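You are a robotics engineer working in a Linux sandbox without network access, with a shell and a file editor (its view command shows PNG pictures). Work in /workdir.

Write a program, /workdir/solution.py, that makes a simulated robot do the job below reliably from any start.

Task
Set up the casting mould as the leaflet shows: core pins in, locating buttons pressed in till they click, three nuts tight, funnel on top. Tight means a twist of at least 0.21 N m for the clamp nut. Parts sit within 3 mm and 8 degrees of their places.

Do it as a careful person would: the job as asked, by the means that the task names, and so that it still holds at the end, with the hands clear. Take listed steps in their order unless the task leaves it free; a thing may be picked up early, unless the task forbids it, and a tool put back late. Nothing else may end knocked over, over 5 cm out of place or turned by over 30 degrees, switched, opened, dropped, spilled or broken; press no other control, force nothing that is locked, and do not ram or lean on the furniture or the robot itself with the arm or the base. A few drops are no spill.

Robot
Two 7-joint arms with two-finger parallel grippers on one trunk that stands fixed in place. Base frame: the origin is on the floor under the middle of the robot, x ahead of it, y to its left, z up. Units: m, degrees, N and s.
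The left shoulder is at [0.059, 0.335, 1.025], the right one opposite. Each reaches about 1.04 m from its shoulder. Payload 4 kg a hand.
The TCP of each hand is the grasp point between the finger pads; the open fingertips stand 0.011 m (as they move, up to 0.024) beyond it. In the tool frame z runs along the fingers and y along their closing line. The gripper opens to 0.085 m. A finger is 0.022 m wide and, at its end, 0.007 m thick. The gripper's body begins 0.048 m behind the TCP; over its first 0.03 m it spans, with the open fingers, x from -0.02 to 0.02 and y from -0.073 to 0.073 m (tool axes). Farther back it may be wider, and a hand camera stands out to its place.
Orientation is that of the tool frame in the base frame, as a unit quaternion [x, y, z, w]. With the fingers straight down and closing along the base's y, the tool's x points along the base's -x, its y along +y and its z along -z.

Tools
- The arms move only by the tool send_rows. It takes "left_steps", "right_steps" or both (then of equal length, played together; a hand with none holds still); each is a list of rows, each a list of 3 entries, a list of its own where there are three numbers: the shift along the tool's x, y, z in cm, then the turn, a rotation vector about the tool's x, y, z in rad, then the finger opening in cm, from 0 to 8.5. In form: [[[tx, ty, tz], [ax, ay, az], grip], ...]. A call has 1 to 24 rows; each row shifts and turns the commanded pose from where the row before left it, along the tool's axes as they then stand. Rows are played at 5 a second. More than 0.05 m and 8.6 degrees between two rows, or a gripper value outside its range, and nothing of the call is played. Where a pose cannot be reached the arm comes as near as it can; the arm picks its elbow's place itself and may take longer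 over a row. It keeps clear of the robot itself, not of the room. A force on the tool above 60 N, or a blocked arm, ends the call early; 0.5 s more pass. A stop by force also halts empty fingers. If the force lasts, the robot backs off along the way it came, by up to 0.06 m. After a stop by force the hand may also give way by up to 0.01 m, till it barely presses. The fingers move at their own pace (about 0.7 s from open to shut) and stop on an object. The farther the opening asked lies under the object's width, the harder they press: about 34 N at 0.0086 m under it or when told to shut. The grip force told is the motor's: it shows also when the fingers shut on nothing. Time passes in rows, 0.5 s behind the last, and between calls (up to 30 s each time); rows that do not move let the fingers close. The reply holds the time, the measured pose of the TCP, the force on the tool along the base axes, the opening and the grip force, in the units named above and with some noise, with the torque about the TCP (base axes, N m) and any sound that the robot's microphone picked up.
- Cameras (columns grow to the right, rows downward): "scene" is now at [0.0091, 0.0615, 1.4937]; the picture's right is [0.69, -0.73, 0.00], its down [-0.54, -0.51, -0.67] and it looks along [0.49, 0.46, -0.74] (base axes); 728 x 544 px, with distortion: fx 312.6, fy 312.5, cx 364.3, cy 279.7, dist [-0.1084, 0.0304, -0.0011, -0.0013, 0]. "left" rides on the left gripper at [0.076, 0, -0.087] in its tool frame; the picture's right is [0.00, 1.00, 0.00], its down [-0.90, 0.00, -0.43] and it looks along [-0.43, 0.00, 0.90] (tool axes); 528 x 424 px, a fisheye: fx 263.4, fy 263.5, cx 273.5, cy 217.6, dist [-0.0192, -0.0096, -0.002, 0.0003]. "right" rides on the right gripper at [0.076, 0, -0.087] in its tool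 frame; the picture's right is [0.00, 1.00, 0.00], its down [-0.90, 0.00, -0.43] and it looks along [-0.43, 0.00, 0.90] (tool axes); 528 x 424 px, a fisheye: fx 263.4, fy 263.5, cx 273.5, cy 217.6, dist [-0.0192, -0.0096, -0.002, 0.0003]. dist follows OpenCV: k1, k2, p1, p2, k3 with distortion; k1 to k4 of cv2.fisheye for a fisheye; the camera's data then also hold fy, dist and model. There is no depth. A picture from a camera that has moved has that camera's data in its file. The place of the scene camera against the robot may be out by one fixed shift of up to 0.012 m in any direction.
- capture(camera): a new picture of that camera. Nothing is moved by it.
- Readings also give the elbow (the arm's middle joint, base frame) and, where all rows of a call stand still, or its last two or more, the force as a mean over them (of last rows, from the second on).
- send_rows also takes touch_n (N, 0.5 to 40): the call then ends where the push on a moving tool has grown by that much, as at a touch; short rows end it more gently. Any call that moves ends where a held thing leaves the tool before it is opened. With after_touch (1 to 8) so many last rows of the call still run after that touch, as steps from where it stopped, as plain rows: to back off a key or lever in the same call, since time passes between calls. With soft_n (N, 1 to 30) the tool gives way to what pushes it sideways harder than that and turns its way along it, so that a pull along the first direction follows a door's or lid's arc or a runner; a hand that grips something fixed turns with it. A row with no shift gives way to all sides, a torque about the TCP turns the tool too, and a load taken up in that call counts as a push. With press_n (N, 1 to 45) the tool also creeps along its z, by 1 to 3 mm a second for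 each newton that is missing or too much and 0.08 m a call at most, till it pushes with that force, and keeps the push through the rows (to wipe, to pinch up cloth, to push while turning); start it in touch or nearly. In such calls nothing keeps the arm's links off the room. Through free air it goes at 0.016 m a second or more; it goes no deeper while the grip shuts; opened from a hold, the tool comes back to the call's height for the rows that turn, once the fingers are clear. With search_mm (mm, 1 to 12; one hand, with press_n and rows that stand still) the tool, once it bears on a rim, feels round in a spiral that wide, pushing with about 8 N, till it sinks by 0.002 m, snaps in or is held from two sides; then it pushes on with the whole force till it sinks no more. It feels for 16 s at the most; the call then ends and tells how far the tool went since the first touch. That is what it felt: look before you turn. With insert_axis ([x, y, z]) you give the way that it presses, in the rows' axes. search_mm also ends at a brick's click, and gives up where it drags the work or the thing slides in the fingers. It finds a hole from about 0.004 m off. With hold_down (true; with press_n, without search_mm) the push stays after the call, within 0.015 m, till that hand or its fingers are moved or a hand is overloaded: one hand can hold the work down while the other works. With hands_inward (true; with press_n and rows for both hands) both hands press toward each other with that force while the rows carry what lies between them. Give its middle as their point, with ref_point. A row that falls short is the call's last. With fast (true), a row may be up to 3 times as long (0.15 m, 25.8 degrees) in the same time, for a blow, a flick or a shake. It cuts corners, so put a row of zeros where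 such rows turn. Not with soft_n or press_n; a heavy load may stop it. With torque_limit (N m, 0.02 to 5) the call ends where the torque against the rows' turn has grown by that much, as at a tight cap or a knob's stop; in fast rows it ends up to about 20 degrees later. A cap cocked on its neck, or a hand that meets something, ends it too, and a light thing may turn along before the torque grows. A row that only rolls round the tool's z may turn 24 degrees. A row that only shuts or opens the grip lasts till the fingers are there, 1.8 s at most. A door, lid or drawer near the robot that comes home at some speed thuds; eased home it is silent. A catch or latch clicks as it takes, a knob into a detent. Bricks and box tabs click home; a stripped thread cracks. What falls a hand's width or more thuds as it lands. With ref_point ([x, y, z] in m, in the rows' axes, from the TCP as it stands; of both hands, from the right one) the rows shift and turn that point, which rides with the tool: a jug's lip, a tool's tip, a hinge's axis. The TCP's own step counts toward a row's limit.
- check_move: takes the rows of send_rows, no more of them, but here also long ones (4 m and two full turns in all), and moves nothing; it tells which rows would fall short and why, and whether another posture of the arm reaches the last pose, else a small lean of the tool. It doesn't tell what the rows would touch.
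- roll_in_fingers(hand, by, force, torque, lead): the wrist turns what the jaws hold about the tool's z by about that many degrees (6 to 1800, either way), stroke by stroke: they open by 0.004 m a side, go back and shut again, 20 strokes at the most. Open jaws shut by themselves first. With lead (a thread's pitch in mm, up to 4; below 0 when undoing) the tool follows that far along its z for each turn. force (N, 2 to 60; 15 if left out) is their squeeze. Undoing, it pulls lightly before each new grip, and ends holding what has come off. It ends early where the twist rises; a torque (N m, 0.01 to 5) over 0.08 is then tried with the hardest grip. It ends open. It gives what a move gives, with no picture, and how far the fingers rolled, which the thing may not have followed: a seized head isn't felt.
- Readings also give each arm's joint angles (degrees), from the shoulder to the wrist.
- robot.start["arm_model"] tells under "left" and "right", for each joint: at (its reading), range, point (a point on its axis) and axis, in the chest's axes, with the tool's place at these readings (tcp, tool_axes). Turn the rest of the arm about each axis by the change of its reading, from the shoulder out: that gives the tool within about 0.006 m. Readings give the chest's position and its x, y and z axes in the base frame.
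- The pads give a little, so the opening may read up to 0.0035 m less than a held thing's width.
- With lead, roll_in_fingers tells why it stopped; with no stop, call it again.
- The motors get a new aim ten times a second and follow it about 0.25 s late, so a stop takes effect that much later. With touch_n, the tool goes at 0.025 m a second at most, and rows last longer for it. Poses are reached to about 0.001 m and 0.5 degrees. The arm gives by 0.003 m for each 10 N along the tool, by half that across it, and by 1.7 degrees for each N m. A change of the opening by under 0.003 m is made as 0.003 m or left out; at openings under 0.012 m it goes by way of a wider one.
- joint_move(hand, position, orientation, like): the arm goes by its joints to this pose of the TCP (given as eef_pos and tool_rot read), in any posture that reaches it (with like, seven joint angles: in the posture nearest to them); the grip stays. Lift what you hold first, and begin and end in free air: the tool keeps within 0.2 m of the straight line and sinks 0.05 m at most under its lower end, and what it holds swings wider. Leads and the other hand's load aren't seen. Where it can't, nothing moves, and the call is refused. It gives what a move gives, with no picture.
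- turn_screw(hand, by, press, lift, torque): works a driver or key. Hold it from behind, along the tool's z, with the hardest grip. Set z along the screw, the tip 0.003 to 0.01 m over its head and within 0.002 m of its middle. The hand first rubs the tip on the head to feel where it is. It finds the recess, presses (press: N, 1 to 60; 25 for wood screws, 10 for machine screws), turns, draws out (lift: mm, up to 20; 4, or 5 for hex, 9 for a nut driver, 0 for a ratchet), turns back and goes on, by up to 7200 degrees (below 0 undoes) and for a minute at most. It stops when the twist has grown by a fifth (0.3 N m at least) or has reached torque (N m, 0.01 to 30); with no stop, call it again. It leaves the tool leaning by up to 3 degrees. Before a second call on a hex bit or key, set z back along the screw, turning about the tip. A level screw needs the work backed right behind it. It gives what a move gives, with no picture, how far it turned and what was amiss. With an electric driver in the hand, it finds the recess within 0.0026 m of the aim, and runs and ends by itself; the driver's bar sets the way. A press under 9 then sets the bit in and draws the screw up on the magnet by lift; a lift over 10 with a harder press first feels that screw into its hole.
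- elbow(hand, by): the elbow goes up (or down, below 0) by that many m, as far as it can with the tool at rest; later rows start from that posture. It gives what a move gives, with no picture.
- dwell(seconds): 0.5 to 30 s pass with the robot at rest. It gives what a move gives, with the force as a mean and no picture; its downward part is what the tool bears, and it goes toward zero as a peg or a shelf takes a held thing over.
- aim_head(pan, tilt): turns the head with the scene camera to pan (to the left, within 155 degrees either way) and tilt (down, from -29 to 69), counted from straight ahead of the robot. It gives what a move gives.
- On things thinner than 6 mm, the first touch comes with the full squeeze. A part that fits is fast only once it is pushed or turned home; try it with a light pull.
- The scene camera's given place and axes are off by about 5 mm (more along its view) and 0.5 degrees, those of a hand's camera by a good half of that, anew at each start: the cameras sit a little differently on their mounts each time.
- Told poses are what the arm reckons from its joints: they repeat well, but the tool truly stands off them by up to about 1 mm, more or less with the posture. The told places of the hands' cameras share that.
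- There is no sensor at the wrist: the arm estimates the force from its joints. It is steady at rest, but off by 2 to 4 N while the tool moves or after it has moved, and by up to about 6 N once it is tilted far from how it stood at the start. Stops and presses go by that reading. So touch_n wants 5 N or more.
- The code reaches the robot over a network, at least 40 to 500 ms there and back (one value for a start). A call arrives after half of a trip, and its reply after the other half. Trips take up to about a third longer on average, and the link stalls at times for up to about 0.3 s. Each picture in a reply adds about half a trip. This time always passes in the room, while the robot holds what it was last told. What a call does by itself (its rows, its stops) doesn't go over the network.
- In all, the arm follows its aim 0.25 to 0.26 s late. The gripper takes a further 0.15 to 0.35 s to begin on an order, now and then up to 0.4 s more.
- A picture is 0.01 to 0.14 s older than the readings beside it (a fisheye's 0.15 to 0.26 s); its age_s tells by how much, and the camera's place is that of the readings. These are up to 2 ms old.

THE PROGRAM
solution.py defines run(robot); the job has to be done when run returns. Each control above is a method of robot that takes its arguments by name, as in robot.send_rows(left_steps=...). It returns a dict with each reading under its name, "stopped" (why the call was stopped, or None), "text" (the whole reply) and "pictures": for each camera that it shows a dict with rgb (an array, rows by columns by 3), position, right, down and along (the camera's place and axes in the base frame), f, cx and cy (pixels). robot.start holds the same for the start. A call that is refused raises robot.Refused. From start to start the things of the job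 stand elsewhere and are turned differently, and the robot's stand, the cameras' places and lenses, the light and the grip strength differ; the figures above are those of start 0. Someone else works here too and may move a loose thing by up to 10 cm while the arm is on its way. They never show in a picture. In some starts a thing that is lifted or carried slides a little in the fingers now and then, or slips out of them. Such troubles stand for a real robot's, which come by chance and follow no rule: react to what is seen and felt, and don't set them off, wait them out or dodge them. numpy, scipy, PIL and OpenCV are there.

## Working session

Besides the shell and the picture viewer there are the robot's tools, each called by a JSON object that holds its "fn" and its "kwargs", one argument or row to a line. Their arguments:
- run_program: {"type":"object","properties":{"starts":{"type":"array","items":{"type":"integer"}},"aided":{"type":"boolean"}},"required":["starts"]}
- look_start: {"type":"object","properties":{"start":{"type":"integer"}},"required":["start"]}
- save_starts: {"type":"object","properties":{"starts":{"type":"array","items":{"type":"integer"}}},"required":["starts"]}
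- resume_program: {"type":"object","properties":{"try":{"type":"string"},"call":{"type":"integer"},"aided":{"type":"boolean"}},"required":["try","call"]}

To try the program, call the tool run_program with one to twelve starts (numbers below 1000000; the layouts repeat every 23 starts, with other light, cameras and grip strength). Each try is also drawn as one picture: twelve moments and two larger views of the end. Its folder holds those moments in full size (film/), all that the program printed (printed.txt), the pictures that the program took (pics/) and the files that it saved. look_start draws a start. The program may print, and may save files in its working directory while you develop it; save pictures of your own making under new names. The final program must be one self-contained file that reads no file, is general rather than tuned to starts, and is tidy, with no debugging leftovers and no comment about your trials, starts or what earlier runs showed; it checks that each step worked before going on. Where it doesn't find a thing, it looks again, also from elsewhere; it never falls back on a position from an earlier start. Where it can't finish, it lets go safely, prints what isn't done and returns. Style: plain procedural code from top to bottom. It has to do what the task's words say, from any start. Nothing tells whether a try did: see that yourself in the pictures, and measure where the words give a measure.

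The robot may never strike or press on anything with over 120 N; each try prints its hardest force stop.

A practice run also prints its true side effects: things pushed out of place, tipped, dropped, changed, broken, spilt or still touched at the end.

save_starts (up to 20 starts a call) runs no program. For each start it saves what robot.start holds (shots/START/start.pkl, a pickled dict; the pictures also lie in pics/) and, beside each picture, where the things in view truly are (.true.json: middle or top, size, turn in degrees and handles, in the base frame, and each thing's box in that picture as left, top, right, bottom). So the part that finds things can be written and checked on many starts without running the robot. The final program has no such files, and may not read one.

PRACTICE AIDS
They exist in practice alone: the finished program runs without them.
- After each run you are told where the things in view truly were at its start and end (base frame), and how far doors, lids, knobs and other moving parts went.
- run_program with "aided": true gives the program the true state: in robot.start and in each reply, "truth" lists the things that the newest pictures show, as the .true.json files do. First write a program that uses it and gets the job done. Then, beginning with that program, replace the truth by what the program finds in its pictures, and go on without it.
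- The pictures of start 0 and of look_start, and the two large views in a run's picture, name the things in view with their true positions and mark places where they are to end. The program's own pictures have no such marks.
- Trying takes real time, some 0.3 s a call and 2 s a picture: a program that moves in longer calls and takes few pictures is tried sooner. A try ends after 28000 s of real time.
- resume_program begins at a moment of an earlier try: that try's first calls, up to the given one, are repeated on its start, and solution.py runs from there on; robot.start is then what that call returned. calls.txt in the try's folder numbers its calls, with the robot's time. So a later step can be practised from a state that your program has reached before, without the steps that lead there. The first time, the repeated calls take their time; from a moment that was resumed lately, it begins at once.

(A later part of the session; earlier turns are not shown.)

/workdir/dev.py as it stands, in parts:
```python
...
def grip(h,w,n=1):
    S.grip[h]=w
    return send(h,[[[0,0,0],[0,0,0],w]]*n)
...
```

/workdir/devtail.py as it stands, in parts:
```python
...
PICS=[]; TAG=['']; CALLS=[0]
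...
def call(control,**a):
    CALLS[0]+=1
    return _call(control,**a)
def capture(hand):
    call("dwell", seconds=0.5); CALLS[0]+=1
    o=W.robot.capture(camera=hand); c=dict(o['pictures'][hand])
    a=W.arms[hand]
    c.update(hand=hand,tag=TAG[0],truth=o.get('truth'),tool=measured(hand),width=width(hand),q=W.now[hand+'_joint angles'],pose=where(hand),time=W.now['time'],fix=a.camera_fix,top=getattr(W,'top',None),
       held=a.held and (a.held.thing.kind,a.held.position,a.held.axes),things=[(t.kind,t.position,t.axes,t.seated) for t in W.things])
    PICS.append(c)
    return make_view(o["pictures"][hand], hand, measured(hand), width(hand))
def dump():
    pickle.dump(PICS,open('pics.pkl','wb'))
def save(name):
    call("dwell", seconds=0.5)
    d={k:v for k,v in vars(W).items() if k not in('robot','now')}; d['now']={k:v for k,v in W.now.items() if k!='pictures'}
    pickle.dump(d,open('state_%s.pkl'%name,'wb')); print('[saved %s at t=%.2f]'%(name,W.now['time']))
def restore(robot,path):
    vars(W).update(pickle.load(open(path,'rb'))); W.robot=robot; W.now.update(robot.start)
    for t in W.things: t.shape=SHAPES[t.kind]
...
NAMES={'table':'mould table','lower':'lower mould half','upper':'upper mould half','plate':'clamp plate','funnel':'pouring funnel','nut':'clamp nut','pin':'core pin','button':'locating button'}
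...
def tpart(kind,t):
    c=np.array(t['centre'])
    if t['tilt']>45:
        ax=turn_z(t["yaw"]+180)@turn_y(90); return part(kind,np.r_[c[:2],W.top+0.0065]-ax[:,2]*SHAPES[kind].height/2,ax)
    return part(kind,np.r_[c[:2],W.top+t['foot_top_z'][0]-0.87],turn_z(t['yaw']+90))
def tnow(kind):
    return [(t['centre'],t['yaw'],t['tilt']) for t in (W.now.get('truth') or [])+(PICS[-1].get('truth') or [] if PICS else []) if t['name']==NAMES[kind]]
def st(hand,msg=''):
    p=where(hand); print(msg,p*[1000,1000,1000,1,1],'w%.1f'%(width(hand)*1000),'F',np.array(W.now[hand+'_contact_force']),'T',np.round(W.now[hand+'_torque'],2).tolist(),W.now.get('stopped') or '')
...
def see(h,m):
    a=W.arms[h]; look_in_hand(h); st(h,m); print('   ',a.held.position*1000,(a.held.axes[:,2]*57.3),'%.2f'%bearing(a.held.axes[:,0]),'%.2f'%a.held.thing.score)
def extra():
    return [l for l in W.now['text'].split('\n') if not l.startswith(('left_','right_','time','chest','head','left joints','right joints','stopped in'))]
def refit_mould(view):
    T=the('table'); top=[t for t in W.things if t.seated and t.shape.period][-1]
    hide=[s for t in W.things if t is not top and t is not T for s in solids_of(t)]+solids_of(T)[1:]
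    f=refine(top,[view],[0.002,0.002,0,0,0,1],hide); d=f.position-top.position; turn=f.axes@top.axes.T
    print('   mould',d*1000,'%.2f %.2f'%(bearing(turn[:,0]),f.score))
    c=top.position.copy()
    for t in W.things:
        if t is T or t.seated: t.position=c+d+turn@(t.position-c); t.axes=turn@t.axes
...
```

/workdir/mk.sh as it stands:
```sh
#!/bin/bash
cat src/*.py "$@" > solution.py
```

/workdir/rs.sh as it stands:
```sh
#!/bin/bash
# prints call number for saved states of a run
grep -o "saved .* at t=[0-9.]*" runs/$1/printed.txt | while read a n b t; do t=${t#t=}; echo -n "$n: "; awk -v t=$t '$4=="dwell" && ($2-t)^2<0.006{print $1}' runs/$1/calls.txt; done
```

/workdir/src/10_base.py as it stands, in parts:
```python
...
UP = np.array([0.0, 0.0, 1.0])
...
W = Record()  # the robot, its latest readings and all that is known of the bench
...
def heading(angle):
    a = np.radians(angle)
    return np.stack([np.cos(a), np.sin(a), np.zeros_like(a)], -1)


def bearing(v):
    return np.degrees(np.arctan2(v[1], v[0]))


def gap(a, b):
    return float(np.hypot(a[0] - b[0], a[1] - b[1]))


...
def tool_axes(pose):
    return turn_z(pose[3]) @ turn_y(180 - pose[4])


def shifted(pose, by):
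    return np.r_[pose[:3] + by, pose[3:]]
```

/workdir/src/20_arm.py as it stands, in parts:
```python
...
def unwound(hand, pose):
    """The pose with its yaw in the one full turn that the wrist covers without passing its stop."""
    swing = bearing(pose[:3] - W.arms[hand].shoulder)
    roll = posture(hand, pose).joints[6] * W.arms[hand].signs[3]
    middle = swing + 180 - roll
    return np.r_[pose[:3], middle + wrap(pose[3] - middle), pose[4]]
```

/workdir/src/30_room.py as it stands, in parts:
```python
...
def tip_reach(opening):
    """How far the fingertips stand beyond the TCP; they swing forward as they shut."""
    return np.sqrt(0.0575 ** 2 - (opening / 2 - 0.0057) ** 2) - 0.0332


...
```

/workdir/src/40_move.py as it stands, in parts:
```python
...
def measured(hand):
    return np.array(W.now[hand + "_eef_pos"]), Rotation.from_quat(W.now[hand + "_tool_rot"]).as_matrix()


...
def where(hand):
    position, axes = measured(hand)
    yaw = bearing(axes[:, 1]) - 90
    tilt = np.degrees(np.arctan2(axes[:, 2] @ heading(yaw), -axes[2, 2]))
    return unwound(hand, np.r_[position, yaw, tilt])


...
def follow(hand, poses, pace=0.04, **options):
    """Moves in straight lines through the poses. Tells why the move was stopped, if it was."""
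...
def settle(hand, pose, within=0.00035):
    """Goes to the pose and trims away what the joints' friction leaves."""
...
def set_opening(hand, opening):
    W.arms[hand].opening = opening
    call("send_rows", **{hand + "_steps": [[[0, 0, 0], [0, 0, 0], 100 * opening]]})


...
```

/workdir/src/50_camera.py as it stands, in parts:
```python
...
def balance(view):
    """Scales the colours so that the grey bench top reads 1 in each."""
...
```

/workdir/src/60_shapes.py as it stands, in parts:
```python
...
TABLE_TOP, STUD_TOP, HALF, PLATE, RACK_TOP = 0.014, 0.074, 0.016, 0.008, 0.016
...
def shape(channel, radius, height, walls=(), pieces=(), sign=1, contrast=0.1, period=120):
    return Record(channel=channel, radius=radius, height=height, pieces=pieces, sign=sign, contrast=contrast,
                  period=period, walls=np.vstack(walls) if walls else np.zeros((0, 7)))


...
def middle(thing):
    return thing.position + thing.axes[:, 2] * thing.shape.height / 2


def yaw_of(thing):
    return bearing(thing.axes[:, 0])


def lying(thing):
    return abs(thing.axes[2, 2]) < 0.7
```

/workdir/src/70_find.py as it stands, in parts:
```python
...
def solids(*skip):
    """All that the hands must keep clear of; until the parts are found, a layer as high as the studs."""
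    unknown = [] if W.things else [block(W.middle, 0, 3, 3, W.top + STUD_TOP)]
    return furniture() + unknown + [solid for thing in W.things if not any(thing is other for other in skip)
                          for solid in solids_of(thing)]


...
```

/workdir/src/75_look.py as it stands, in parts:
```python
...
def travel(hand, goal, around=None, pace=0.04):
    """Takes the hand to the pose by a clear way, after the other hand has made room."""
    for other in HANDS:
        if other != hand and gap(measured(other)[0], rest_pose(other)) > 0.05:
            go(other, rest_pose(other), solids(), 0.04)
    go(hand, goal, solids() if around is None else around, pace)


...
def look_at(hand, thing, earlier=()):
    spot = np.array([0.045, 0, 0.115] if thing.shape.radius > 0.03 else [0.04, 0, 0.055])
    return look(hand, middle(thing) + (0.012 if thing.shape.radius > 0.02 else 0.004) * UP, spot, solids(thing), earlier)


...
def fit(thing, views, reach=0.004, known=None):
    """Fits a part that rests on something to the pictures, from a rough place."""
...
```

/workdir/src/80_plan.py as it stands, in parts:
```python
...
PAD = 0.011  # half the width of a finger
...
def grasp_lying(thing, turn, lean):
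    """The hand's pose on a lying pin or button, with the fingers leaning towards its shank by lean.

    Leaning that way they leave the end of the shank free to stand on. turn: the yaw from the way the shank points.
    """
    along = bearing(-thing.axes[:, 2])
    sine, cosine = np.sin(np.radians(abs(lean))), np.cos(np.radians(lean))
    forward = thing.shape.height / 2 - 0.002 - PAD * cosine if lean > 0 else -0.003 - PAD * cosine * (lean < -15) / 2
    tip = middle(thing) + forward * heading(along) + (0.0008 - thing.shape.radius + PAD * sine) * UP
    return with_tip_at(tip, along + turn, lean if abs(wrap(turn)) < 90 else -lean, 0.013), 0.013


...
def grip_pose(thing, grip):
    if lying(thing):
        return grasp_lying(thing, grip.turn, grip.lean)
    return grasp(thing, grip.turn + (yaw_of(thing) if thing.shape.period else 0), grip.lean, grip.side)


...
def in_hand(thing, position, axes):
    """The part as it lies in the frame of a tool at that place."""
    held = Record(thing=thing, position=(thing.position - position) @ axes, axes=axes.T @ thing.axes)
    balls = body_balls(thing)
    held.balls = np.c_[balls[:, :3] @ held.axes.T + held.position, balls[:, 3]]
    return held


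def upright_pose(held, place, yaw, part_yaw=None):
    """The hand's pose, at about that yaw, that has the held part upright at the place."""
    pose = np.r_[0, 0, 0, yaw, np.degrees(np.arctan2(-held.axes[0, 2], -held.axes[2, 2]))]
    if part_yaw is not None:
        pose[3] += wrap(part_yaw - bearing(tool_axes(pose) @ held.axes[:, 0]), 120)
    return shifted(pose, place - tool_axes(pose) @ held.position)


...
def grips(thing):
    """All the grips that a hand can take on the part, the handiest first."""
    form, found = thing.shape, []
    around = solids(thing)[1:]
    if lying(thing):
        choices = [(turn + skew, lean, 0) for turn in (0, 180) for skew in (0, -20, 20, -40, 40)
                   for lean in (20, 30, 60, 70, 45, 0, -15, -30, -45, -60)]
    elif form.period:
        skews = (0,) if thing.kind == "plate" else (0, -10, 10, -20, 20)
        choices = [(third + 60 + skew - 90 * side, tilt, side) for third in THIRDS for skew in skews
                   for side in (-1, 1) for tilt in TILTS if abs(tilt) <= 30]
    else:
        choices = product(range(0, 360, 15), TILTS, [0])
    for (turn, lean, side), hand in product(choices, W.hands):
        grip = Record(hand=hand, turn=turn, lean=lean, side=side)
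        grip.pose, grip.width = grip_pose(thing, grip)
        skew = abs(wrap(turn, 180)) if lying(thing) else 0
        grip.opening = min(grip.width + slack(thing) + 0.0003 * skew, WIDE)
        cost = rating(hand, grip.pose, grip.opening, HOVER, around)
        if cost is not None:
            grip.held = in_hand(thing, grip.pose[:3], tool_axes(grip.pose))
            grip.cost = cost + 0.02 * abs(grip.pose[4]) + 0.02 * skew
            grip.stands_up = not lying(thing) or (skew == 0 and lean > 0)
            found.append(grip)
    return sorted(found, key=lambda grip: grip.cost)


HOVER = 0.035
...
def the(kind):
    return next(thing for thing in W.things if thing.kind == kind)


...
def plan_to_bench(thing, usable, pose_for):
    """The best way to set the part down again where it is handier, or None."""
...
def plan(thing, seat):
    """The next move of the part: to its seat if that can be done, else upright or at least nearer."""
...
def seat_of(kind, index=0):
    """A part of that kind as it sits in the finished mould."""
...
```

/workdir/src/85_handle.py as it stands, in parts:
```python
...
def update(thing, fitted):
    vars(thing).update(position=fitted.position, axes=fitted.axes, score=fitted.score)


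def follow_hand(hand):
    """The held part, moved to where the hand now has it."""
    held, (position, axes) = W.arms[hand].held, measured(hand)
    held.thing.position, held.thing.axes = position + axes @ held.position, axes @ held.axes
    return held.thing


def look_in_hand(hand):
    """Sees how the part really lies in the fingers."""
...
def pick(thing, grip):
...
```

View /workdir/start0/pics/000_scene.png

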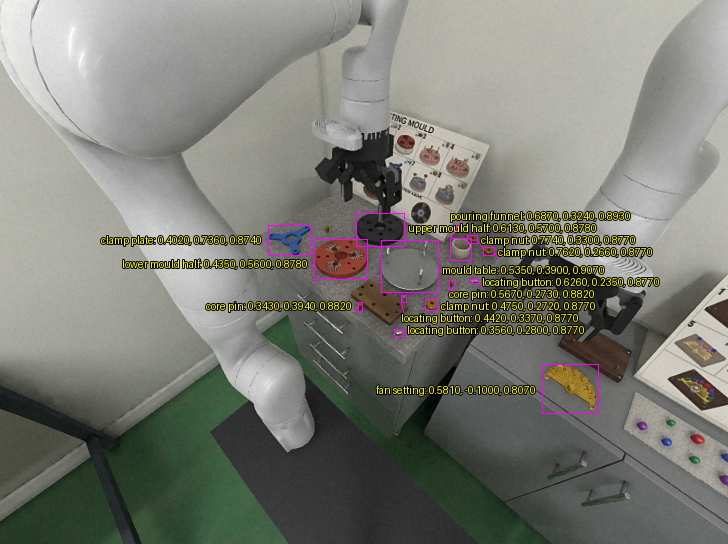

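```bash
cd /workdir && python3 - <<'E'
import re
s=open('src/80_plan.py').read()
s=s.replace("""        choices = [(turn + skew, lean, 0) for turn in (0, 180) for skew in (0, -20, 20, -40, 40)
                   for lean in (20, 30, 60, 70, 45, 0, -15, -30, -45, -60)]""","""        choices = [(turn + skew, lean, 0) for turn in (0, 180) for skew in (0,)
                   for lean in (15, 20, 25, 30, 0, -15, -30, -45, -60)]""")
s=s.replace("forward = thing.shape.height / 2 - 0.002 - PAD * cosine if lean > 0","forward = thing.shape.height / 2 - 0.0025 - PAD * cosine - 0.004 * (lean < 18) if lean > 0")
open('src/80_plan.py','w').write(s)
E
cat > e9.py <<'E'
def pick2(thing, grip):
    hand, arm = grip.hand, W.arms[grip.hand]
    arm.opening = grip.opening
    travel(hand, shifted(grip.pose, HOVER * UP))
    view = balance(capture(hand))
    pose = unwound(hand, grip_pose(thing, grip)[0])
    if follow(hand, [pose], touch_n=7): st(hand,'touch')
    settle(hand, pose)
    set_opening(hand, 0); st(hand,'shut')
    arm.held = in_hand(thing, *measured(hand))
    follow(hand, [shifted(pose, 0.02 * UP)], pace=0.01)
def near_truth(B):
    T=[t for t in PICS[-1]['truth'] if t['name']==NAMES[B.kind]]; return min(T,key=lambda t:gap(t['centre'],middle(B)))
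def run(robot):
    restore(robot,'/workdir/runs/016_start22/state_d.pkl')
    try:
        h='left'; a=W.arms[h]
        for i,B in enumerate([t for t in W.things if t.kind=='button']):
          for n in range(3):
            TAG[0]='button'; v=look_at(h,B); t=near_truth(B); print('  truth',t['centre'],t['tilt'],'thought',middle(B)*1000,round(bearing(-B.axes[:,2])))
            if t['tilt']<45: update(B,tpart('button',t))
            elif not lying(B): print('fell'); break
            else: B.position+=np.r_[t['centre'][:2],W.top+0.0065]-middle(B)
            B.position+=[-0.0007,0.0003,0]
            seat=seat_of('button',i)
            p=plan(B,seat)
            if p.goal=='stand':
                p=plan_to_bench(B,[g for g in grips(B) if g.stands_up and g.lean==(20,15,25)[i]],upright_pose) or p; p.goal='stand'
            print(i,p.goal,p.grip.lean,p.grip.turn,p.place*1000,p.yaw)
            TAG[0]='hover'; pick2(B,p.grip); TAG[0]='held'; capture(h)
            if p.goal!='seat':
                pose=unwound(h,(upright_pose if p.goal=='stand' else lying_pose)(a.held,p.place,p.yaw))
                travel(h,shifted(pose,0.02*UP),solids(B)); capture(h); follow_hand(h); t=near_truth(B); print('  ',t['centre'],t['tilt'],middle(B)*1000)
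                follow(h,[shifted(pose,0.0002*UP)],pace=0.004); st(h,'down'); follow_hand(h)
                set_opening(h,p.grip.opening); a.held=None
                follow(h,[shifted(pose,-0.03*tool_axes(pose)[:,2]+0.005*UP)],pace=0.01)
                continue
            pose=unwound(h,upright_pose(a.held,seat.position,p.yaw))
            travel(h,shifted(pose,0.016*UP),solids(B))
            v=look_in_hand(h); print('   ',a.held.position*1000,(a.held.axes[:,2]*57.3),B.score); refit_mould(v)
            pose=unwound(h,upright_pose(a.held,seat_of('button',i).position,p.yaw))
            settle(h,shifted(pose,0.0105*UP)); print((where(h)-pose)*[1000,1000,1000,1,1])
            s=follow(h,[shifted(pose,-0.002*UP)],pace=0.002,touch_n=8); print((where(h)-pose)*[1000,1000,1000,1,1],W.now[h+'_contact_force'],bool(s),extra())
            W.p,W.pose=p,pose; save('e%d'%i)
            set_opening(h,p.grip.opening); a.held=None
            follow(h,[shifted(pose,0.03*UP)]); capture(h); t=near_truth(B); print(t)
            update(B,seat_of('button',i)); B.seated=True
            break
        save('f')
    finally: dump()
E
./mk.sh devtail.py e9.py
```

```text
(no output)
```

{"fn": "resume_program", "kwargs": {
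  "try": "016_start22",
  "call": 150,
  "aided": true
}}

```text
start 22: the program crashed; ended at 319 s after 72 calls; force stops 0; side effects: none; picture: runs/019_start22/film.png
truly, at the start (base frame, m): mould table middle [0.535, 0.39, 0.907], turned -90.0 degrees; lower mould half middle [0.435, 0.56, 0.878], turned -70.0 degrees; core pin middle [0.343, 0.421, 0.882], turned -126.0 degrees; core pin middle [0.516, 0.279, 0.882], turned 46.0 degrees; core pin middle [0.388, 0.25, 0.882], turned 68.0 degrees; upper mould half middle [0.613, 0.57, 0.878], turned -105.0 degrees; clamp plate middle [0.433, 0.73, 0.874], turned -87.0 degrees; pouring funnel middle [0.653, 0.341, 0.893], turned -84.0 degrees; locating button middle [0.346, 0.723, 0.877], turned -92.0 degrees; locating button middle [0.428, 0.288, 0.877], turned -37.0 degrees; locating button middle [0.619, 0.255, 0.877], turned 167.0 degrees; clamp nut middle [0.73, 0.304, 0.877], turned 48.0 degrees; clamp nut middle [0.818, 0.334, 0.877], turned -10.0 degrees; clamp nut middle [0.801, 0.248, 0.877], turned -68.0 degrees; fan setting middle [0.581, -0.1, 0.807], turned -90.0 degrees
truly, at the end (base frame, m): mould table middle [0.535, 0.39, 0.907], turned -90.0 degrees; lower mould half middle [0.536, 0.39, 0.892], turned -90.0 degrees; core pin middle [0.554, 0.42, 0.903], turned 174.0 degrees; core pin middle [0.499, 0.389, 0.903], turned 32.0 degrees; core pin middle [0.553, 0.359, 0.903], turned 84.0 degrees; upper mould half middle [0.613, 0.57, 0.878], turned -105.0 degrees; clamp plate middle [0.433, 0.73, 0.874], turned -87.0 degrees; pouring funnel middle [0.653, 0.341, 0.893], turned -84.0 degrees; locating button middle [0.574, 0.389, 0.904], turned -75.0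 degrees; locating button middle [0.428, 0.288, 0.877], turned -37.0 degrees; locating button middle [0.619, 0.255, 0.877], turned 167.0 degrees; clamp nut middle [0.73, 0.304, 0.877], turned 48.0 degrees; clamp nut middle [0.818, 0.334, 0.877], turned -10.0 degrees; clamp nut middle [0.801, 0.248, 0.877], turned -68.0 degrees; top drawer middle [0.543, 0.53, 0.738], slid to 0.0 (shut 0.0, open 0.445); second drawer middle [0.543, 0.53, 0.592], slid to 0.0 (shut 0.0, open 0.445)
truly, parts that move: top drawer slides from 0 (shut) to 445 (open) mm: 0 at the start, 0 to 0 on the way, 0 at the end; second drawer slides from 0 (shut) to 445 (open) mm: 0 at the start, 0 to 0 on the way, 0 at the end
  truth [0.346, 0.723, 0.877] 90 thought [346.  723.  876.5] -92
0 lay 0 0 [390. 605. 870.] 0
shut [345.3 726.4 895.2 267.7  -0.2] w13.2 F [-0.6  0.8 -2. ] T [-0.01, 0.05, 0.06] 
   [0.39, 0.605, 0.896] 90 [389.1 605.1 896.3]
down [385.9 604.8 895.  359.7   0.1] w13.2 F [-1.   2.2  0.2] T [-0.22, -0.07, 0.03] 
  truth [0.389, 0.61, 0.876] 90 thought [389.1 604.9 876.3] 0
0 stand 30 0 [495. 515. 870.] 120
shut [374.2 610.1 897.4 360.1  30.3] w12.9 F [-0.9  2.3  0.3] T [-0.18, -0.06, -0.19] 
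   [0.495, 0.514, 0.9] 1 [494.5 514.7 900.7]
down [484.  532.1 894.9 119.7 -59.8] w12.9 F [-1.6  2.5  0.5] T [-0.52, -0.22, 0.11] 
  truth [0.495, 0.515, 0.88] 0 thought [494.3 513.9 880.8] 48
0 seat 0 60 [574.5 390.3 892. ] 180
shut [494.5 515.1 903.2  60.    0.4] w12.9 F [1.2 1.8 0.9] T [-0.26, 0.27, -0.05] 
    [-0.2  0.2 33.1] [ -1.   -0.1 -57.3] 0.4034181592454925
   mould [-0.6 -1.  -0. ] -0.53 0.77
[-0.2 -0.1 10.7  0.1 -0.4]
[ 0.4  0.1  2.2  0.1 -0.6] [-0.3, 2.3, 3.0] True []
[saved e0 at t=311.40]
{'name': 'locating button', 'centre': [0.574, 0.389, 0.904], 'size': [0.013, 0.013, 0.02], 'yaw': -75.0, 'tilt': 0, 'foot_top_z': [0.894, 0.914]}
  truth [0.428, 0.288, 0.877] 90 thought [428.  288.  876.5] -37
Traceback (most recent call last):
  File "solution.py", line 1443, in run
    p=plan(B,seat)
  File "solution.py", line 1308, in plan
    raise Trouble("no hand can take the %s" % thing.kind)
<run_path>.Trouble: no hand can take the button
```

```bash
cd /workdir && ./rs.sh 019_start22; cat > e10.py <<'E'
def run(robot):
    restore(robot,'/workdir/runs/019_start22/state_e0.pkl')
    try:
        h='left'; a=W.arms[h]; pose=W.pose
        for k in range(6):
            s=follow(h,[shifted(np.r_[a.command[0],pose[3:]],-0.0015*UP)],pace=0.0005); print((where(h)-pose)[2]*1000,W.now[h+'_contact_force'],W.now[h+'_grip_force'],s,extra())
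        set_opening(h,0.024); a.held=None
        follow(h,[shifted(pose,0.02*UP)]); capture(h); print(tnow('button')[:1])
        set_opening(h,0); st(h)
        top=pose.copy(); top[2]=0.912+tip_reach(0)
        follow(h,[shifted(top,0.004*UP)]); st(h)
        for f in (10,15,20,25,30,35):
            r=call('send_rows',left_steps=[[[0,0,0],[0,0,0],0]]*6,press_n=f); print(f,(where(h)-top)[2]*1000,W.now[h+'_contact_force'],extra())
        a.command=measured(h)
        follow(h,[shifted(top,0.02*UP)]); capture(h); print(tnow('button')[:1])
        print(W.now['text']); print(W.now.keys())
    finally: dump()
E
./mk.sh devtail.py e10.py
```

```text
e0: 215
```

{"fn": "resume_program", "kwargs": {
  "try": "019_start22",
  "call": 215,
  "aided": true
}}

```text
start 22: the program ran to its end; ended at 341 s after 21 calls; force stops 0; side effects: mould lock0 is still touched; picture: runs/020_start22/film.png
truly, at the start (base frame, m): mould table middle [0.535, 0.39, 0.907], turned -90.0 degrees; lower mould half middle [0.435, 0.56, 0.878], turned -70.0 degrees; core pin middle [0.343, 0.421, 0.882], turned -126.0 degrees; core pin middle [0.516, 0.279, 0.882], turned 46.0 degrees; core pin middle [0.388, 0.25, 0.882], turned 68.0 degrees; upper mould half middle [0.613, 0.57, 0.878], turned -105.0 degrees; clamp plate middle [0.433, 0.73, 0.874], turned -87.0 degrees; pouring funnel middle [0.653, 0.341, 0.893], turned -84.0 degrees; locating button middle [0.346, 0.723, 0.877], turned -92.0 degrees; locating button middle [0.428, 0.288, 0.877], turned -37.0 degrees; locating button middle [0.619, 0.255, 0.877], turned 167.0 degrees; clamp nut middle [0.73, 0.304, 0.877], turned 48.0 degrees; clamp nut middle [0.818, 0.334, 0.877], turned -10.0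 degrees; clamp nut middle [0.801, 0.248, 0.877], turned -68.0 degrees; fan setting middle [0.581, -0.1, 0.807], turned -90.0 degrees
truly, at the end (base frame, m): mould table middle [0.535, 0.39, 0.907], turned -90.0 degrees; lower mould half middle [0.536, 0.39, 0.892], turned -90.0 degrees; core pin middle [0.554, 0.42, 0.903], turned 174.0 degrees; core pin middle [0.5, 0.389, 0.903], turned 32.0 degrees; core pin middle [0.553, 0.359, 0.903], turned 84.0 degrees; upper mould half middle [0.613, 0.57, 0.878], turned -105.0 degrees; clamp plate middle [0.433, 0.73, 0.874], turned -87.0 degrees; pouring funnel middle [0.653, 0.341, 0.893], turned -84.0 degrees; locating button middle [0.575, 0.389, 0.903], turned -76.0 degrees; locating button middle [0.428, 0.288, 0.877], turned -37.0 degrees; locating button middle [0.619, 0.255, 0.877], turned 167.0 degrees; clamp nut middle [0.73, 0.304, 0.877], turned 48.0 degrees; clamp nut middle [0.818, 0.334, 0.877], turned -10.0 degrees; clamp nut middle [0.801, 0.248, 0.877], turned -68.0 degrees; top drawer middle [0.543, 0.53, 0.738], slid to 0.0 (shut 0.0, open 0.445); leaflet middle [0.801, 0.6, 1.003], turned -90.0 degrees
truly, parts that move: top drawer slides from 0 (shut) to 445 (open) mm: 0 at the start, 0 to 0 on the way, 0 at the end; second drawer slides from 0 (shut) to 445 (open) mm: 0 at the start, 0 to 0 on the way, 0 at the end
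2.243843144959845 [-0.5, 2.2, 6.4] 20.9 None []
2.143843144959856 [-0.9, 2.0, 8.0] 20.5 None []
2.043843144959867 [-0.5, 2.7, 9.4] 21.0 None []
1.0438431449598662 [-2.5, 2.0, 11.6] 21.0 None ['heard: snap']
1.0438431449598662 [-3.5, 2.1, 14.9] 20.9 None []
1.0438431449598662 [-3.8, 2.2, 16.6] 20.9 None []
[([0.575, 0.389, 0.903], -75.0, 0)]
 [574.5 389.  937.1 179.7   1.5] w0.0 F [-1.2  0.4  0.8] T [0.12, -0.12, 0.02] 
 [574.5 389.1 939.8 180.2   0.8] w0.0 F [-0.4  0.5 -1. ] T [-0.04, 0.05, 0.09] 
10 0.7832192447004838 [-3.1, -0.8, 9.7] []
15 0.6832192447004948 [-3.0, 0.1, 15.6] []
20 0.6832192447004948 [-5.5, -0.6, 19.4] []
25 0.5832192447005058 [-5.7, 0.2, 25.4] []
30 0.6832192447004948 [-7.2, 0.1, 30.4] []
35 0.5832192447005058 [-7.4, -0.9, 34.8] []
[([0.575, 0.389, 0.903], -76.0, 0)]
time: 341.0
left_eef_pos: [0.5749, 0.3887, 0.937]
left_tool_rot: [1.0, -0.003, -0.014, 0.004]
left_contact_force: [-0.3, -1.0, 6.3]
left_mean force: [-0.34, -0.95, 6.33]
left_torque: [0.12, -0.08, 0.04]
left_gripper_width: 0.0
left_grip_force: 17.0
left_joint angles: [-19.8, 36.8, -22.9, 78.2, 14.0, 69.5, -3.9]
left_elbow: [0.2929, 0.4199, 1.3628]
right_eef_pos: [0.336, -0.5614, 1.2245]
right_tool_rot: [-0.087, 0.996, 0.0, -0.001]
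right_contact_force: [0.8, -0.3, -0.4]
right_mean force: [0.77, -0.31, -0.42]
right_torque: [0.09, 0.06, -0.05]
right_gripper_width: 0.0851
right_grip_force: 0.0
right_joint angles: [-37.7, 8.2, 3.1, 64.6, -0.4, 107.3, -129.3]
right_elbow: [0.1039, -0.371, 1.4409]
chest position: [-0.0002, -0.0, 1.0247]
chest axes: [[1.0, 0.0, 0.0001], [0.0, 1.0, 0.0001], [-0.0001, -0.0001, 1.0]]
head pan, tilt: [39.1, 46.8]
dict_keys(['stopped', 'text', 'time', 'left_eef_pos', 'left_tool_rot', 'left_contact_force', 'left_torque', 'left_gripper_width', 'left_grip_force', 'left_joint angles', 'left_elbow', 'right_eef_pos', 'right_tool_rot', 'right_contact_force', 'right_torque', 'right_gripper_width', 'right_grip_force', 'right_joint angles', 'right_elbow', 'chest position', 'chest axes', 'head pan, tilt', 'truth', 'arm_model', "left joints allow a turn about the tool's z of", 'left_mean force', 'right_mean force', 'stopped in row 4 (left hand)', 'stopped in row 9 (left hand)', 'pictures', 'heard'])
```

```bash
cd /workdir && cat > e11.py <<'E'
def ring(h,kind,tag):
    a=W.arms[h]; L=the(kind); TAG[0]=kind
    v=look_at(h,L); update(L,fit(L,[v],0.02)); print(kind,L.position*1000,yaw_of(L),L.score)
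    p=plan(L,seat_of(kind)); print(p.goal,p.grip.pose,p.grip.width,p.grip.turn,p.grip.side)
    pick(L,p.grip); st(h,'picked')
    see(h,'in hand')
    seat=seat_of(kind); pose=unwound(h,upright_pose(a.held,seat.position,p.yaw,yaw_of(seat)))
    rise=W.top+STUD_TOP-seat.position[2]
    travel(h,shifted(pose,(rise+0.006)*UP),solids(L)); see(h,'above')
    pose=unwound(h,upright_pose(a.held,seat.position,p.yaw,yaw_of(seat)))
    settle(h,shifted(pose,(rise+0.002)*UP)); st(h,'settled')
    s=follow(h,[shifted(pose,-0.003*UP)],pace=0.003,touch_n=15); print((where(h)-pose)*[1000,1000,1000,1,1],W.now[h+'_contact_force'],s,extra())
    set_opening(h,p.grip.opening); a.held=None; st(h,'open')
    follow(h,[shifted(where(h),0.05*UP)]); capture(h); print(tnow(kind))
    update(L,seat); L.seated=True
    save(tag)
def run(robot):
    restore(robot,'/workdir/runs/019_start22/state_e0.pkl')
    try:
        h='left'; a=W.arms[h]; pose=W.pose
        s=follow(h,[shifted(pose,-0.012*UP)],pace=0.002); print((where(h)-pose)[2]*1000,W.now[h+'_contact_force'],s,extra())
        follow(h,[shifted(where(h),0.012*UP)]); st(h)
        B=a.held.thing; set_opening(h,0.024); a.held=None; update(B,seat_of('button',0)); B.seated=True
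        follow(h,[shifted(pose,0.03*UP)]); st(h)
        P=the('plate'); P.position-=0.005*heading(-87-90)
        ring(h,'upper','g'); ring(h,'plate','h')
        N=[t for t in W.things if t.kind=='nut'][0]; TAG[0]='nut'
        v=look_at(h,N); update(N,fit(N,[v],0.005)); print(N.position*1000,N.score)
        seat=seat_of('nut',0); p=plan(N,seat); print(p.goal,p.grip.pose,p.yaw)
        pick(N,p.grip); see(h,'nut')
        pose=unwound(h,upright_pose(a.held,seat.position,p.yaw)); rise=W.top+STUD_TOP-seat.position[2]
        travel(h,shifted(pose,(rise+0.008)*UP),solids(N)); see(h,'above')
        pose=unwound(h,upright_pose(a.held,seat.position,p.yaw))
        settle(h,shifted(pose,(rise+0.002)*UP)); st(h,'settled')
        W.pose=pose; save('i')
        s=follow(h,[pose],pace=0.002,touch_n=6); print((where(h)-pose)*[1000,1000,1000,1,1],W.now[h+'_contact_force'],s,extra())
        capture(h); print(tnow('nut')); print(W.now["left joints allow a turn about the tool's z of"])
        save('j')
    finally: dump()
E
./mk.sh devtail.py e11.py
```

```text
(no output)
```

{"fn": "resume_program", "kwargs": {
  "try": "019_start22",
  "call": 215,
  "aided": true
}}

```text
start 22: the program ran to its end; ended at 435 s after 89 calls; force stops 0; side effects: mould nut0 is still touched; picture: runs/021_start22/film.png
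truly, at the start (base frame, m): mould table middle [0.535, 0.39, 0.907], turned -90.0 degrees; lower mould half middle [0.435, 0.56, 0.878], turned -70.0 degrees; core pin middle [0.343, 0.421, 0.882], turned -126.0 degrees; core pin middle [0.516, 0.279, 0.882], turned 46.0 degrees; core pin middle [0.388, 0.25, 0.882], turned 68.0 degrees; upper mould half middle [0.613, 0.57, 0.878], turned -105.0 degrees; clamp plate middle [0.433, 0.73, 0.874], turned -87.0 degrees; pouring funnel middle [0.653, 0.341, 0.893], turned -84.0 degrees; locating button middle [0.346, 0.723, 0.877], turned -92.0 degrees; locating button middle [0.428, 0.288, 0.877], turned -37.0 degrees; locating button middle [0.619, 0.255, 0.877], turned 167.0 degrees; clamp nut middle [0.73, 0.304, 0.877], turned 48.0 degrees; clamp nut middle [0.818, 0.334, 0.877], turned -10.0 degrees; clamp nut middle [0.801, 0.248, 0.877], turned -68.0 degrees; fan setting middle [0.581, -0.1, 0.807], turned -90.0 degrees
truly, at the end (base frame, m): mould table middle [0.535, 0.39, 0.907], turned -90.0 degrees; lower mould half middle [0.535, 0.389, 0.892], turned -90.0 degrees; upper mould half middle [0.535, 0.39, 0.908], turned -90.0 degrees; clamp plate middle [0.549, 0.39, 0.92], turned -90.0 degrees; pouring funnel middle [0.653, 0.341, 0.893], turned -84.0 degrees; locating button middle [0.428, 0.288, 0.877], turned -37.0 degrees; locating button middle [0.619, 0.255, 0.877], turned 167.0 degrees; clamp nut middle [0.599, 0.39, 0.938], turned 113.0 degrees; clamp nut middle [0.818, 0.334, 0.877], turned -10.0 degrees; clamp nut middle [0.801, 0.248, 0.877], turned -68.0 degrees; top drawer middle [0.543, 0.53, 0.738], slid to 0.0 (shut 0.0, open 0.445); leaflet middle [0.801, 0.6, 1.003], turned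 -90.0 degrees; second drawer middle [0.543, 0.53, 0.592], slid to 0.0 (shut 0.0, open 0.445)
truly, parts that move: top drawer slides from 0 (shut) to 445 (open) mm: 0 at the start, 0 to 0 on the way, 0 at the end; second drawer slides from 0 (shut) to 445 (open) mm: 0 at the start, 0 to 0 on the way, 0 at the end
392 0.6498610066957752
seat [  0.6   0.6   0.9 254.9   0. ] 0.061389342411183795 270.0 -1
picked [570.1 581.  911.9 255.    0.3] w56.1 F [-0.6  0.8 -3.8] T [-0.03, 0.11, -0.07] 
in hand [570.  581.  911.9 255.    0.3] w56.1 F [-0.6  0.8 -3.9] T [-0.03, 0.11, -0.07] 
    [-0.9 45.3 23.2] [  0.   -0.2 -57.3] 90.30 0.33
above [488.9 391.5 975.  269.7   0. ] w56.1 F [-0.3  0.4 -3.2] T [0.08, 0.19, -0.01] 
    [-1.4 44.5 24.3] [  0.6   1.1 -57.3] 90.75 0.41
settled [490.5 390.1 970.4 270.2  -0.6] w56.1 F [ 0.2  1.2 -2.2] T [-0.01, 0.23, -0.02] 
[-0.5  0.2 -2.9 -0.4  0.1] [0.6, -1.2, -2.5] None []
open [490.  390.4 921.6 270.4  -0.5] w75.6 F [0.1 0.  0.6] T [0.11, 0.19, -0.03] 
[([0.535, 0.39, 0.908], -90.0, 0), ([0.535, 0.39, 0.908], -90.0, 0)]
[saved g at t=356.90]
plate [419.2 729.2 870. ] 2.8552716965162253 0.7375
seat [  0.4   0.7   0.9 152.9   0. ] 0.01650034483168651 150.0 -1
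picked [428.9 749.2 915.4 152.9   0.2] w15.5 F [-0.5  0.9 -1.7] T [-0.03, -0.09, -0.04] 
in hand [428.8 749.2 915.2 152.9   0.2] w15.5 F [-0.4  1.  -1.6] T [-0.04, -0.07, -0.04] 
    [-0.4 23.5 25.5] [ -0.2   0.6 -57.3] -27.57 0.67
above [546.8 409.5 975.1 151.8   0.5] w15.5 F [-0.8  0.6 -1.3] T [0.08, -0.07, 0.04] 
    [-0.4 24.1 25.5] [ -0.5   0.7 -57.3] -27.44 0.80
settled [546.6 410.4 971.6 152.2   0.9] w15.5 F [-0.8  1.4  0.1] T [-0.12, -0.11, 0.01] 
[-0.4  0.4 -0.6  0.1  0.3] [-1.5, 2.2, 4.0] None []
open [546.3 410.7 941.  152.2   0.8] w30.0 F [-0.4  1.9  0.9] T [-0.24, -0.03, 0.07] 
[([0.549, 0.39, 0.92], -90.0, 0), ([0.549, 0.39, 0.92], -90.0, 0)]
[saved h at t=395.20]
[729.6 303.9 870. ] 0.46296296296296297
seat [  0.7   0.3   0.9 120.    0. ] 180
nut [729.4 304.  916.9 120.    0.2] w27.7 F [ 0.6  1.7 -1.4] T [-0.1, 0.32, -0.05] 
    [-0.4  0.3 26.3] [ -1.6   0.8 -57.3] 162.01 0.59
above [600.8 389.4 979.5 179.9   2.1] w27.7 F [ 0.4 -0.4 -0.3] T [0.11, 0.16, 0.17] 
    [-1.4  0.5 25.7] [  1.6   0.9 -57.3] 162.00 0.65
settled [599.9 388.9 971.6 179.9  -0.9] w27.7 F [-1.   2.6 -0.5] T [-0.33, -0.04, -0.1] 
[saved i at t=430.00]
[-0.2  0.7  7.5 -0.1  0.9] [-1.5, 1.1, 1.0] stopped in row 10 (left hand): the force on the tool changed by as much as was asked; the commanded pose now lies on the row's line, as far along as the tool got []
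[([0.599, 0.39, 0.938], 113.0, 0), ([0.818, 0.334, 0.877], -10.0, 0), ([0.801, 0.248, 0.877], -68.0, 0), ([0.599, 0.39, 0.938], 113.0, 0), ([0.818, 0.334, 0.877], -10.0, 0), ([0.801, 0.248, 0.877], -68.0, 0)]
[210.0, -220.0]
[saved j at t=435.10]
```

```bash
cd /workdir && ./rs.sh 021_start22; head -12 runs/021_start22/printed.txt; cat > e12.py <<'E'
def run(robot):
    restore(robot,'/workdir/runs/021_start22/state_j.pkl')
    try:
        h='left'; a=W.arms[h]; pose=W.pose
        for k in range(3):
            s=follow(h,[shifted(np.r_[a.command[0],pose[3:]],-0.001*UP)],pace=0.0005); print((where(h)-pose)[2]*1000,W.now[h+'_contact_force'],s,extra())
        for k in range(8):
            r=call('roll_in_fingers',hand=h,by=360,force=15,torque=0.25,lead=1.25)
            print(k,(where(h)-pose)*[1000,1000,1000,1,1],W.now[h+'_contact_force'],W.now['time'],extra()); capture(h); print(tnow('nut')[:1])
            if 'twist' in r['text']: break
        print(r['text'])
    finally: dump()
E
./mk.sh devtail.py e12.py
```

```text
g: 247
h: 274
i: 300
j: 304
-1.3561568550402026 [-4.8, 2.0, 19.1] None ['heard: snap']
 [575.2 389.2 923.9 180.2   0.5] w12.9 F [-0.1  1.9 -0.6] T [-0.01, -0.44, 0.11] 
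 [574.8 389.  956.1 179.9   1.5] w24.1 F [ 1.4  2.2 -0.9] T [-0.23, 0.18, -0.03] 
upper [612.6 569.9 870. ] -15.106153925181392 0.6498610066957752
seat [  0.6   0.6   0.9 254.9   0. ] 0.061389342411183795 270.0 -1
picked [570.1 581.  911.9 255.    0.3] w56.1 F [-0.6  0.8 -3.8] T [-0.03, 0.11, -0.07] 
in hand [570.  581.  911.9 255.    0.3] w56.1 F [-0.6  0.8 -3.9] T [-0.03, 0.11, -0.07] 
    [-0.9 45.3 23.2] [  0.   -0.2 -57.3] 90.30 0.33
above [488.9 391.5 975.  269.7   0. ] w56.1 F [-0.3  0.4 -3.2] T [0.08, 0.19, -0.01] 
    [-1.4 44.5 24.3] [  0.6   1.1 -57.3] 90.75 0.41
settled [490.5 390.1 970.4 270.2  -0.6] w56.1 F [ 0.2  1.2 -2.2] T [-0.01, 0.23, -0.02] 
[-0.5  0.2 -2.9 -0.4  0.1] [0.6, -1.2, -2.5] None []
```

{"fn": "resume_program", "kwargs": {
  "try": "021_start22",
  "call": 304,
  "aided": true
}}

```text
start 22: the program ran to its end; ended at 656 s after 24 calls; force stops 0; side effects: none; picture: runs/022_start22/film.png
truly, at the start (base frame, m): mould table middle [0.535, 0.39, 0.907], turned -90.0 degrees; lower mould half middle [0.435, 0.56, 0.878], turned -70.0 degrees; core pin middle [0.343, 0.421, 0.882], turned -126.0 degrees; core pin middle [0.516, 0.279, 0.882], turned 46.0 degrees; core pin middle [0.388, 0.25, 0.882], turned 68.0 degrees; upper mould half middle [0.613, 0.57, 0.878], turned -105.0 degrees; clamp plate middle [0.433, 0.73, 0.874], turned -87.0 degrees; pouring funnel middle [0.653, 0.341, 0.893], turned -84.0 degrees; locating button middle [0.346, 0.723, 0.877], turned -92.0 degrees; locating button middle [0.428, 0.288, 0.877], turned -37.0 degrees; locating button middle [0.619, 0.255, 0.877], turned 167.0 degrees; clamp nut middle [0.73, 0.304, 0.877], turned 48.0 degrees; clamp nut middle [0.818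, 0.334, 0.877], turned -10.0 degrees; clamp nut middle [0.801, 0.248, 0.877], turned -68.0 degrees; fan setting middle [0.581, -0.1, 0.807], turned -90.0 degrees
truly, at the end (base frame, m): mould table middle [0.535, 0.39, 0.907], turned -90.0 degrees; lower mould half middle [0.535, 0.389, 0.892], turned -90.0 degrees; core pin middle [0.554, 0.42, 0.903], turned 172.0 degrees; core pin middle [0.553, 0.358, 0.903], turned 84.0 degrees; upper mould half middle [0.535, 0.39, 0.908], turned -90.0 degrees; clamp plate middle [0.549, 0.39, 0.92], turned -90.0 degrees; pouring funnel middle [0.653, 0.341, 0.893], turned -84.0 degrees; locating button middle [0.428, 0.288, 0.877], turned -37.0 degrees; locating button middle [0.619, 0.255, 0.877], turned 167.0 degrees; clamp nut middle [0.599, 0.39, 0.931], turned 76.0 degrees; clamp nut middle [0.818, 0.334, 0.877], turned -10.0 degrees; clamp nut middle [0.801, 0.248, 0.877], turned -68.0 degrees; top drawer middle [0.543, 0.53, 0.738], slid to 0.0 (shut 0.0, open 0.445); leaflet middle [0.801, 0.6, 1.003], turned -90.0 degrees; second drawer middle [0.543, 0.53, 0.592], slid to 0.0 (shut 0.0, open 0.445)
truly, parts that move: top drawer slides from 0 (shut) to 445 (open) mm: 0 at the start, 0 to 0 on the way, 0 at the end; second drawer slides from 0 (shut) to 445 (open) mm: 0 at the start, 0 to 0 on the way, 0 at the end
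7.556527378582367 [-4.0, 3.0, 1.6] None []
7.456527378582378 [-4.2, 3.0, 3.1] None []
7.456527378582378 [-4.6, 2.9, 4.7] None []
0 [ -1.2   0.9   5.5 180.3   3.3] [0.3, -0.4, 0.8] 462.9 ['fingers rolled: 360.0', 'strokes: 3']
[([0.599, 0.39, 0.937], 113.0, 0)]
1 [ -1.3   0.7   4.5 180.2   3.3] [-0.1, 1.2, 0.0] 496.6 ['fingers rolled: 360.0', 'strokes: 3']
[([0.599, 0.39, 0.936], 113.0, 0)]
2 [ -0.2   0.9   3.7 180.3   3.4] [-0.6, 2.6, -0.7] 530.5 ['fingers rolled: 360.0', 'strokes: 3']
[([0.599, 0.39, 0.935], 113.0, 0)]
3 [ -0.5   1.6   2.9 180.2   3.2] [-1.4, -0.4, 0.0] 563.7 ['fingers rolled: 360.0', 'strokes: 3']
[([0.599, 0.39, 0.933], 113.0, 0)]
4 [ -0.5   1.1   1.5 180.2   2.7] [1.3, 0.0, 1.2] 597.6 ['fingers rolled: 360.0', 'strokes: 3']
[([0.599, 0.39, 0.932], 113.0, 0)]
5 [ -0.5   0.9  -0.7 180.2   2.5] [-0.6, 1.7, -1.0] 630.6 ['fingers rolled: 360.0', 'strokes: 3']
[([0.599, 0.39, 0.931], 113.0, 0)]
6 [ -0.2   0.9  -0.9 -36.8  -0.4] [-0.2, 1.3, -2.0] 654.4 ['fingers rolled: 22.0', 'strokes: 2', 'stopped: the twist at the wrist rose to the torque asked for']
[([0.599, 0.39, 0.931], 76.0, 0)]
time: 654.4
left_eef_pos: [0.5994, 0.3901, 0.9488]
left_tool_rot: [0.949, -0.316, 0.014, 0.013]
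left_contact_force: [-0.2, 1.3, -2.0]
left_mean force: [-0.19, 1.41, -2.11]
left_torque: [-0.09, 0.1, -0.06]
left_gripper_width: 0.0419
left_grip_force: 0.2
left_joint angles: [-12.5, 35.8, -8.6, 74.8, 3.3, 68.8, 41.2]
left_elbow: [0.2991, 0.388, 1.3671]
right_eef_pos: [0.3359, -0.5614, 1.2248]
right_tool_rot: [-0.087, 0.996, 0.0, -0.001]
right_contact_force: [0.7, -0.9, -0.9]
right_mean force: [0.67, -0.96, -0.94]
right_torque: [0.01, 0.07, 0.07]
right_gripper_width: 0.0851
right_grip_force: 0.0
right_joint angles: [-37.5, 8.2, 3.4, 64.7, -0.5, 107.3, -129.3]
right_elbow: [0.1039, -0.371, 1.4409]
chest position: [0.0002, 0.0, 1.0246]
chest axes: [[1.0, 0.0, 0.0], [0.0, 1.0, 0.0], [0.0, 0.0, 1.0]]
head pan, tilt: [39.1, 46.8]
fingers rolled: 22.0
strokes: 2
stopped: the twist at the wrist rose to the torque asked for
```

```bash
cd /workdir && tail -8 runs/022_start22/calls.txt; cat > e13.py <<'E'
def run(robot):
    restore(robot,'/workdir/runs/021_start22/state_j.pkl')
    try:
        h='left'; a=W.arms[h]; pose=W.pose; a.command=measured(h)
        print(W.now["left joints allow a turn about the tool's z of"])
        set_opening(h,0); st(h); print(W.now['left_grip_force'])
        for k in range(14):
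            r=call('send_rows',left_steps=[[[0,0,0],[0,0,np.radians(2 if k<6 else 5)],0]]+[[[0,0,0],[0,0,0],0]]*3)
            capture(h); print(k,'%.1f'%where(h)[3],W.now[h+'_torque'],tnow('nut')[0][1],tnow('table')[0],W.now['left_grip_force'],extra())
        set_opening(h,0.04); st(h)
        for tq in (0.3,0.4,0.6):
            r=call('roll_in_fingers',hand=h,by=90,force=30,torque=tq,lead=1.25)
            print(tq,(where(h)-pose)*[1000,1000,1000,1,1],W.now['time'],extra()); capture(h); print(tnow('nut')[:1],tnow('table')[0])
    finally: dump()
E
./mk.sh devtail.py e13.py
```

```text
321 598.7 s dwell
322 598.8 s capture
323 630.6 s roll_in_fingers
324 631.7 s dwell
325 631.8 s capture
326 654.4 s roll_in_fingers
327 655.5 s dwell
328 655.6 s capture
```

{"fn": "resume_program", "kwargs": {
  "try": "022_start22",
  "call": 327,
  "aided": true
}}

```text
start 22: the program ran to its end; ended at 745 s after 53 calls; force stops 0; side effects: none; picture: runs/023_start22/film.png
truly, at the start (base frame, m): mould table middle [0.535, 0.39, 0.907], turned -90.0 degrees; lower mould half middle [0.435, 0.56, 0.878], turned -70.0 degrees; core pin middle [0.343, 0.421, 0.882], turned -126.0 degrees; core pin middle [0.516, 0.279, 0.882], turned 46.0 degrees; core pin middle [0.388, 0.25, 0.882], turned 68.0 degrees; upper mould half middle [0.613, 0.57, 0.878], turned -105.0 degrees; clamp plate middle [0.433, 0.73, 0.874], turned -87.0 degrees; pouring funnel middle [0.653, 0.341, 0.893], turned -84.0 degrees; locating button middle [0.346, 0.723, 0.877], turned -92.0 degrees; locating button middle [0.428, 0.288, 0.877], turned -37.0 degrees; locating button middle [0.619, 0.255, 0.877], turned 167.0 degrees; clamp nut middle [0.73, 0.304, 0.877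], turned 48.0 degrees; clamp nut middle [0.818, 0.334, 0.877], turned -10.0 degrees; clamp nut middle [0.801, 0.248, 0.877], turned -68.0 degrees; fan setting middle [0.581, -0.1, 0.807], turned -90.0 degrees
truly, at the end (base frame, m): mould table middle [0.535, 0.39, 0.907], turned -90.0 degrees; lower mould half middle [0.535, 0.389, 0.892], turned -90.0 degrees; core pin middle [0.554, 0.42, 0.903], turned 172.0 degrees; core pin middle [0.499, 0.39, 0.903], turned 32.0 degrees; core pin middle [0.553, 0.359, 0.903], turned 82.0 degrees; upper mould half middle [0.535, 0.39, 0.909], turned -90.0 degrees; clamp plate middle [0.549, 0.39, 0.921], turned -90.0 degrees; pouring funnel middle [0.653, 0.341, 0.893], turned -84.0 degrees; locating button middle [0.428, 0.288, 0.877], turned -37.0 degrees; locating button middle [0.619, 0.255, 0.877], turned 167.0 degrees; clamp nut middle [0.599, 0.39, 0.931], turned -2.0 degrees; clamp nut middle [0.818, 0.334, 0.877], turned -10.0 degrees; clamp nut middle [0.801, 0.248, 0.877], turned -68.0 degrees; top drawer middle [0.543, 0.53, 0.738], slid to 0.0 (shut 0.0, open 0.445); leaflet middle [0.801, 0.6, 1.003], turned -90.0 degrees; second drawer middle [0.543, 0.53, 0.592], slid to 0.0 (shut 0.0, open 0.445)
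truly, parts that move: top drawer slides from 0 (shut) to 445 (open) mm: 0 at the start, 0 to 0 on the way, 0 at the end; second drawer slides from 0 (shut) to 445 (open) mm: 0 at the start, 0 to 0 on the way, 0 at the end
[210.0, -220.0]
 [599.4 390.1 949.1 143.2  -2. ] w27.7 F [-0.7  1.1 -1.5] T [-0.07, -0.07, -0.07] 
20.8
0 141.3 [-0.07, 0.08, 0.12] 74.0 ([0.535, 0.39, 0.907], -90.0, 0) 21.3 []
1 139.1 [-0.07, 0.07, 0.19] 73.0 ([0.535, 0.39, 0.907], -90.0, 0) 21.4 []
2 137.2 [0.08, -0.02, -0.01] 71.0 ([0.535, 0.39, 0.907], -90.0, 0) 20.7 []
3 135.2 [-0.1, 0.3, 0.14] 68.0 ([0.535, 0.39, 0.907], -90.0, 0) 21.0 []
4 133.3 [-0.1, 0.21, 0.1] 67.0 ([0.535, 0.39, 0.907], -90.0, 0) 21.1 []
5 131.4 [0.06, -0.18, 0.14] 66.0 ([0.535, 0.39, 0.907], -90.0, 0) 20.4 []
6 126.2 [-0.03, 0.4, 0.21] 61.0 ([0.535, 0.39, 0.907], -90.0, 0) 20.7 []
7 121.4 [0.14, 0.06, 0.19] 60.0 ([0.535, 0.39, 0.907], -90.0, 0) 20.7 []
8 116.4 [-0.19, -0.11, 0.41] 60.0 ([0.535, 0.39, 0.907], -90.0, 0) 21.2 []
9 111.2 [0.0, -0.01, 0.15] 60.0 ([0.535, 0.39, 0.907], -90.0, 0) 20.6 []
10 106.3 [-0.11, 0.15, 0.11] 59.0 ([0.535, 0.39, 0.907], -90.0, 0) 21.0 []
11 101.2 [-0.31, 0.15, -0.01] 59.0 ([0.535, 0.39, 0.907], -90.0, 0) 20.0 []
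12 96.2 [-0.27, 0.18, 0.03] 59.0 ([0.535, 0.39, 0.907], -90.0, 0) 20.5 []
13 91.0 [-0.15, 0.14, 0.0] 59.0 ([0.535, 0.39, 0.907], -90.0, 0) 20.6 []
 [599.6 390.  948.8  91.   -2. ] w39.9 F [-0.6  0.9 -0.9] T [-0.12, 0.05, -0.06] 
0.3 [  -0.7    0.3   -1.6 -111.4    0. ] 710.0 ['fingers rolled: 18.0', 'strokes: 2', 'stopped: the twist at the wrist rose to the torque asked for']
[([0.599, 0.39, 0.931], 48.0, 0)] ([0.535, 0.39, 0.907], -90.0, 0)
0.4 [  -0.7    0.7   -2.  -141.3    0.1] 727.2 ['fingers rolled: 90.0', 'strokes: 2']
[([0.599, 0.39, 0.931], 2.0, 0)] ([0.535, 0.39, 0.907], -90.0, 0)
0.6 [   0.2    1.1   -1.7 -171.2    0.8] 743.9 ['fingers rolled: 90.0', 'strokes: 2']
[([0.599, 0.39, 0.931], -2.0, 0)] ([0.535, 0.39, 0.907], -90.0, 0)
```

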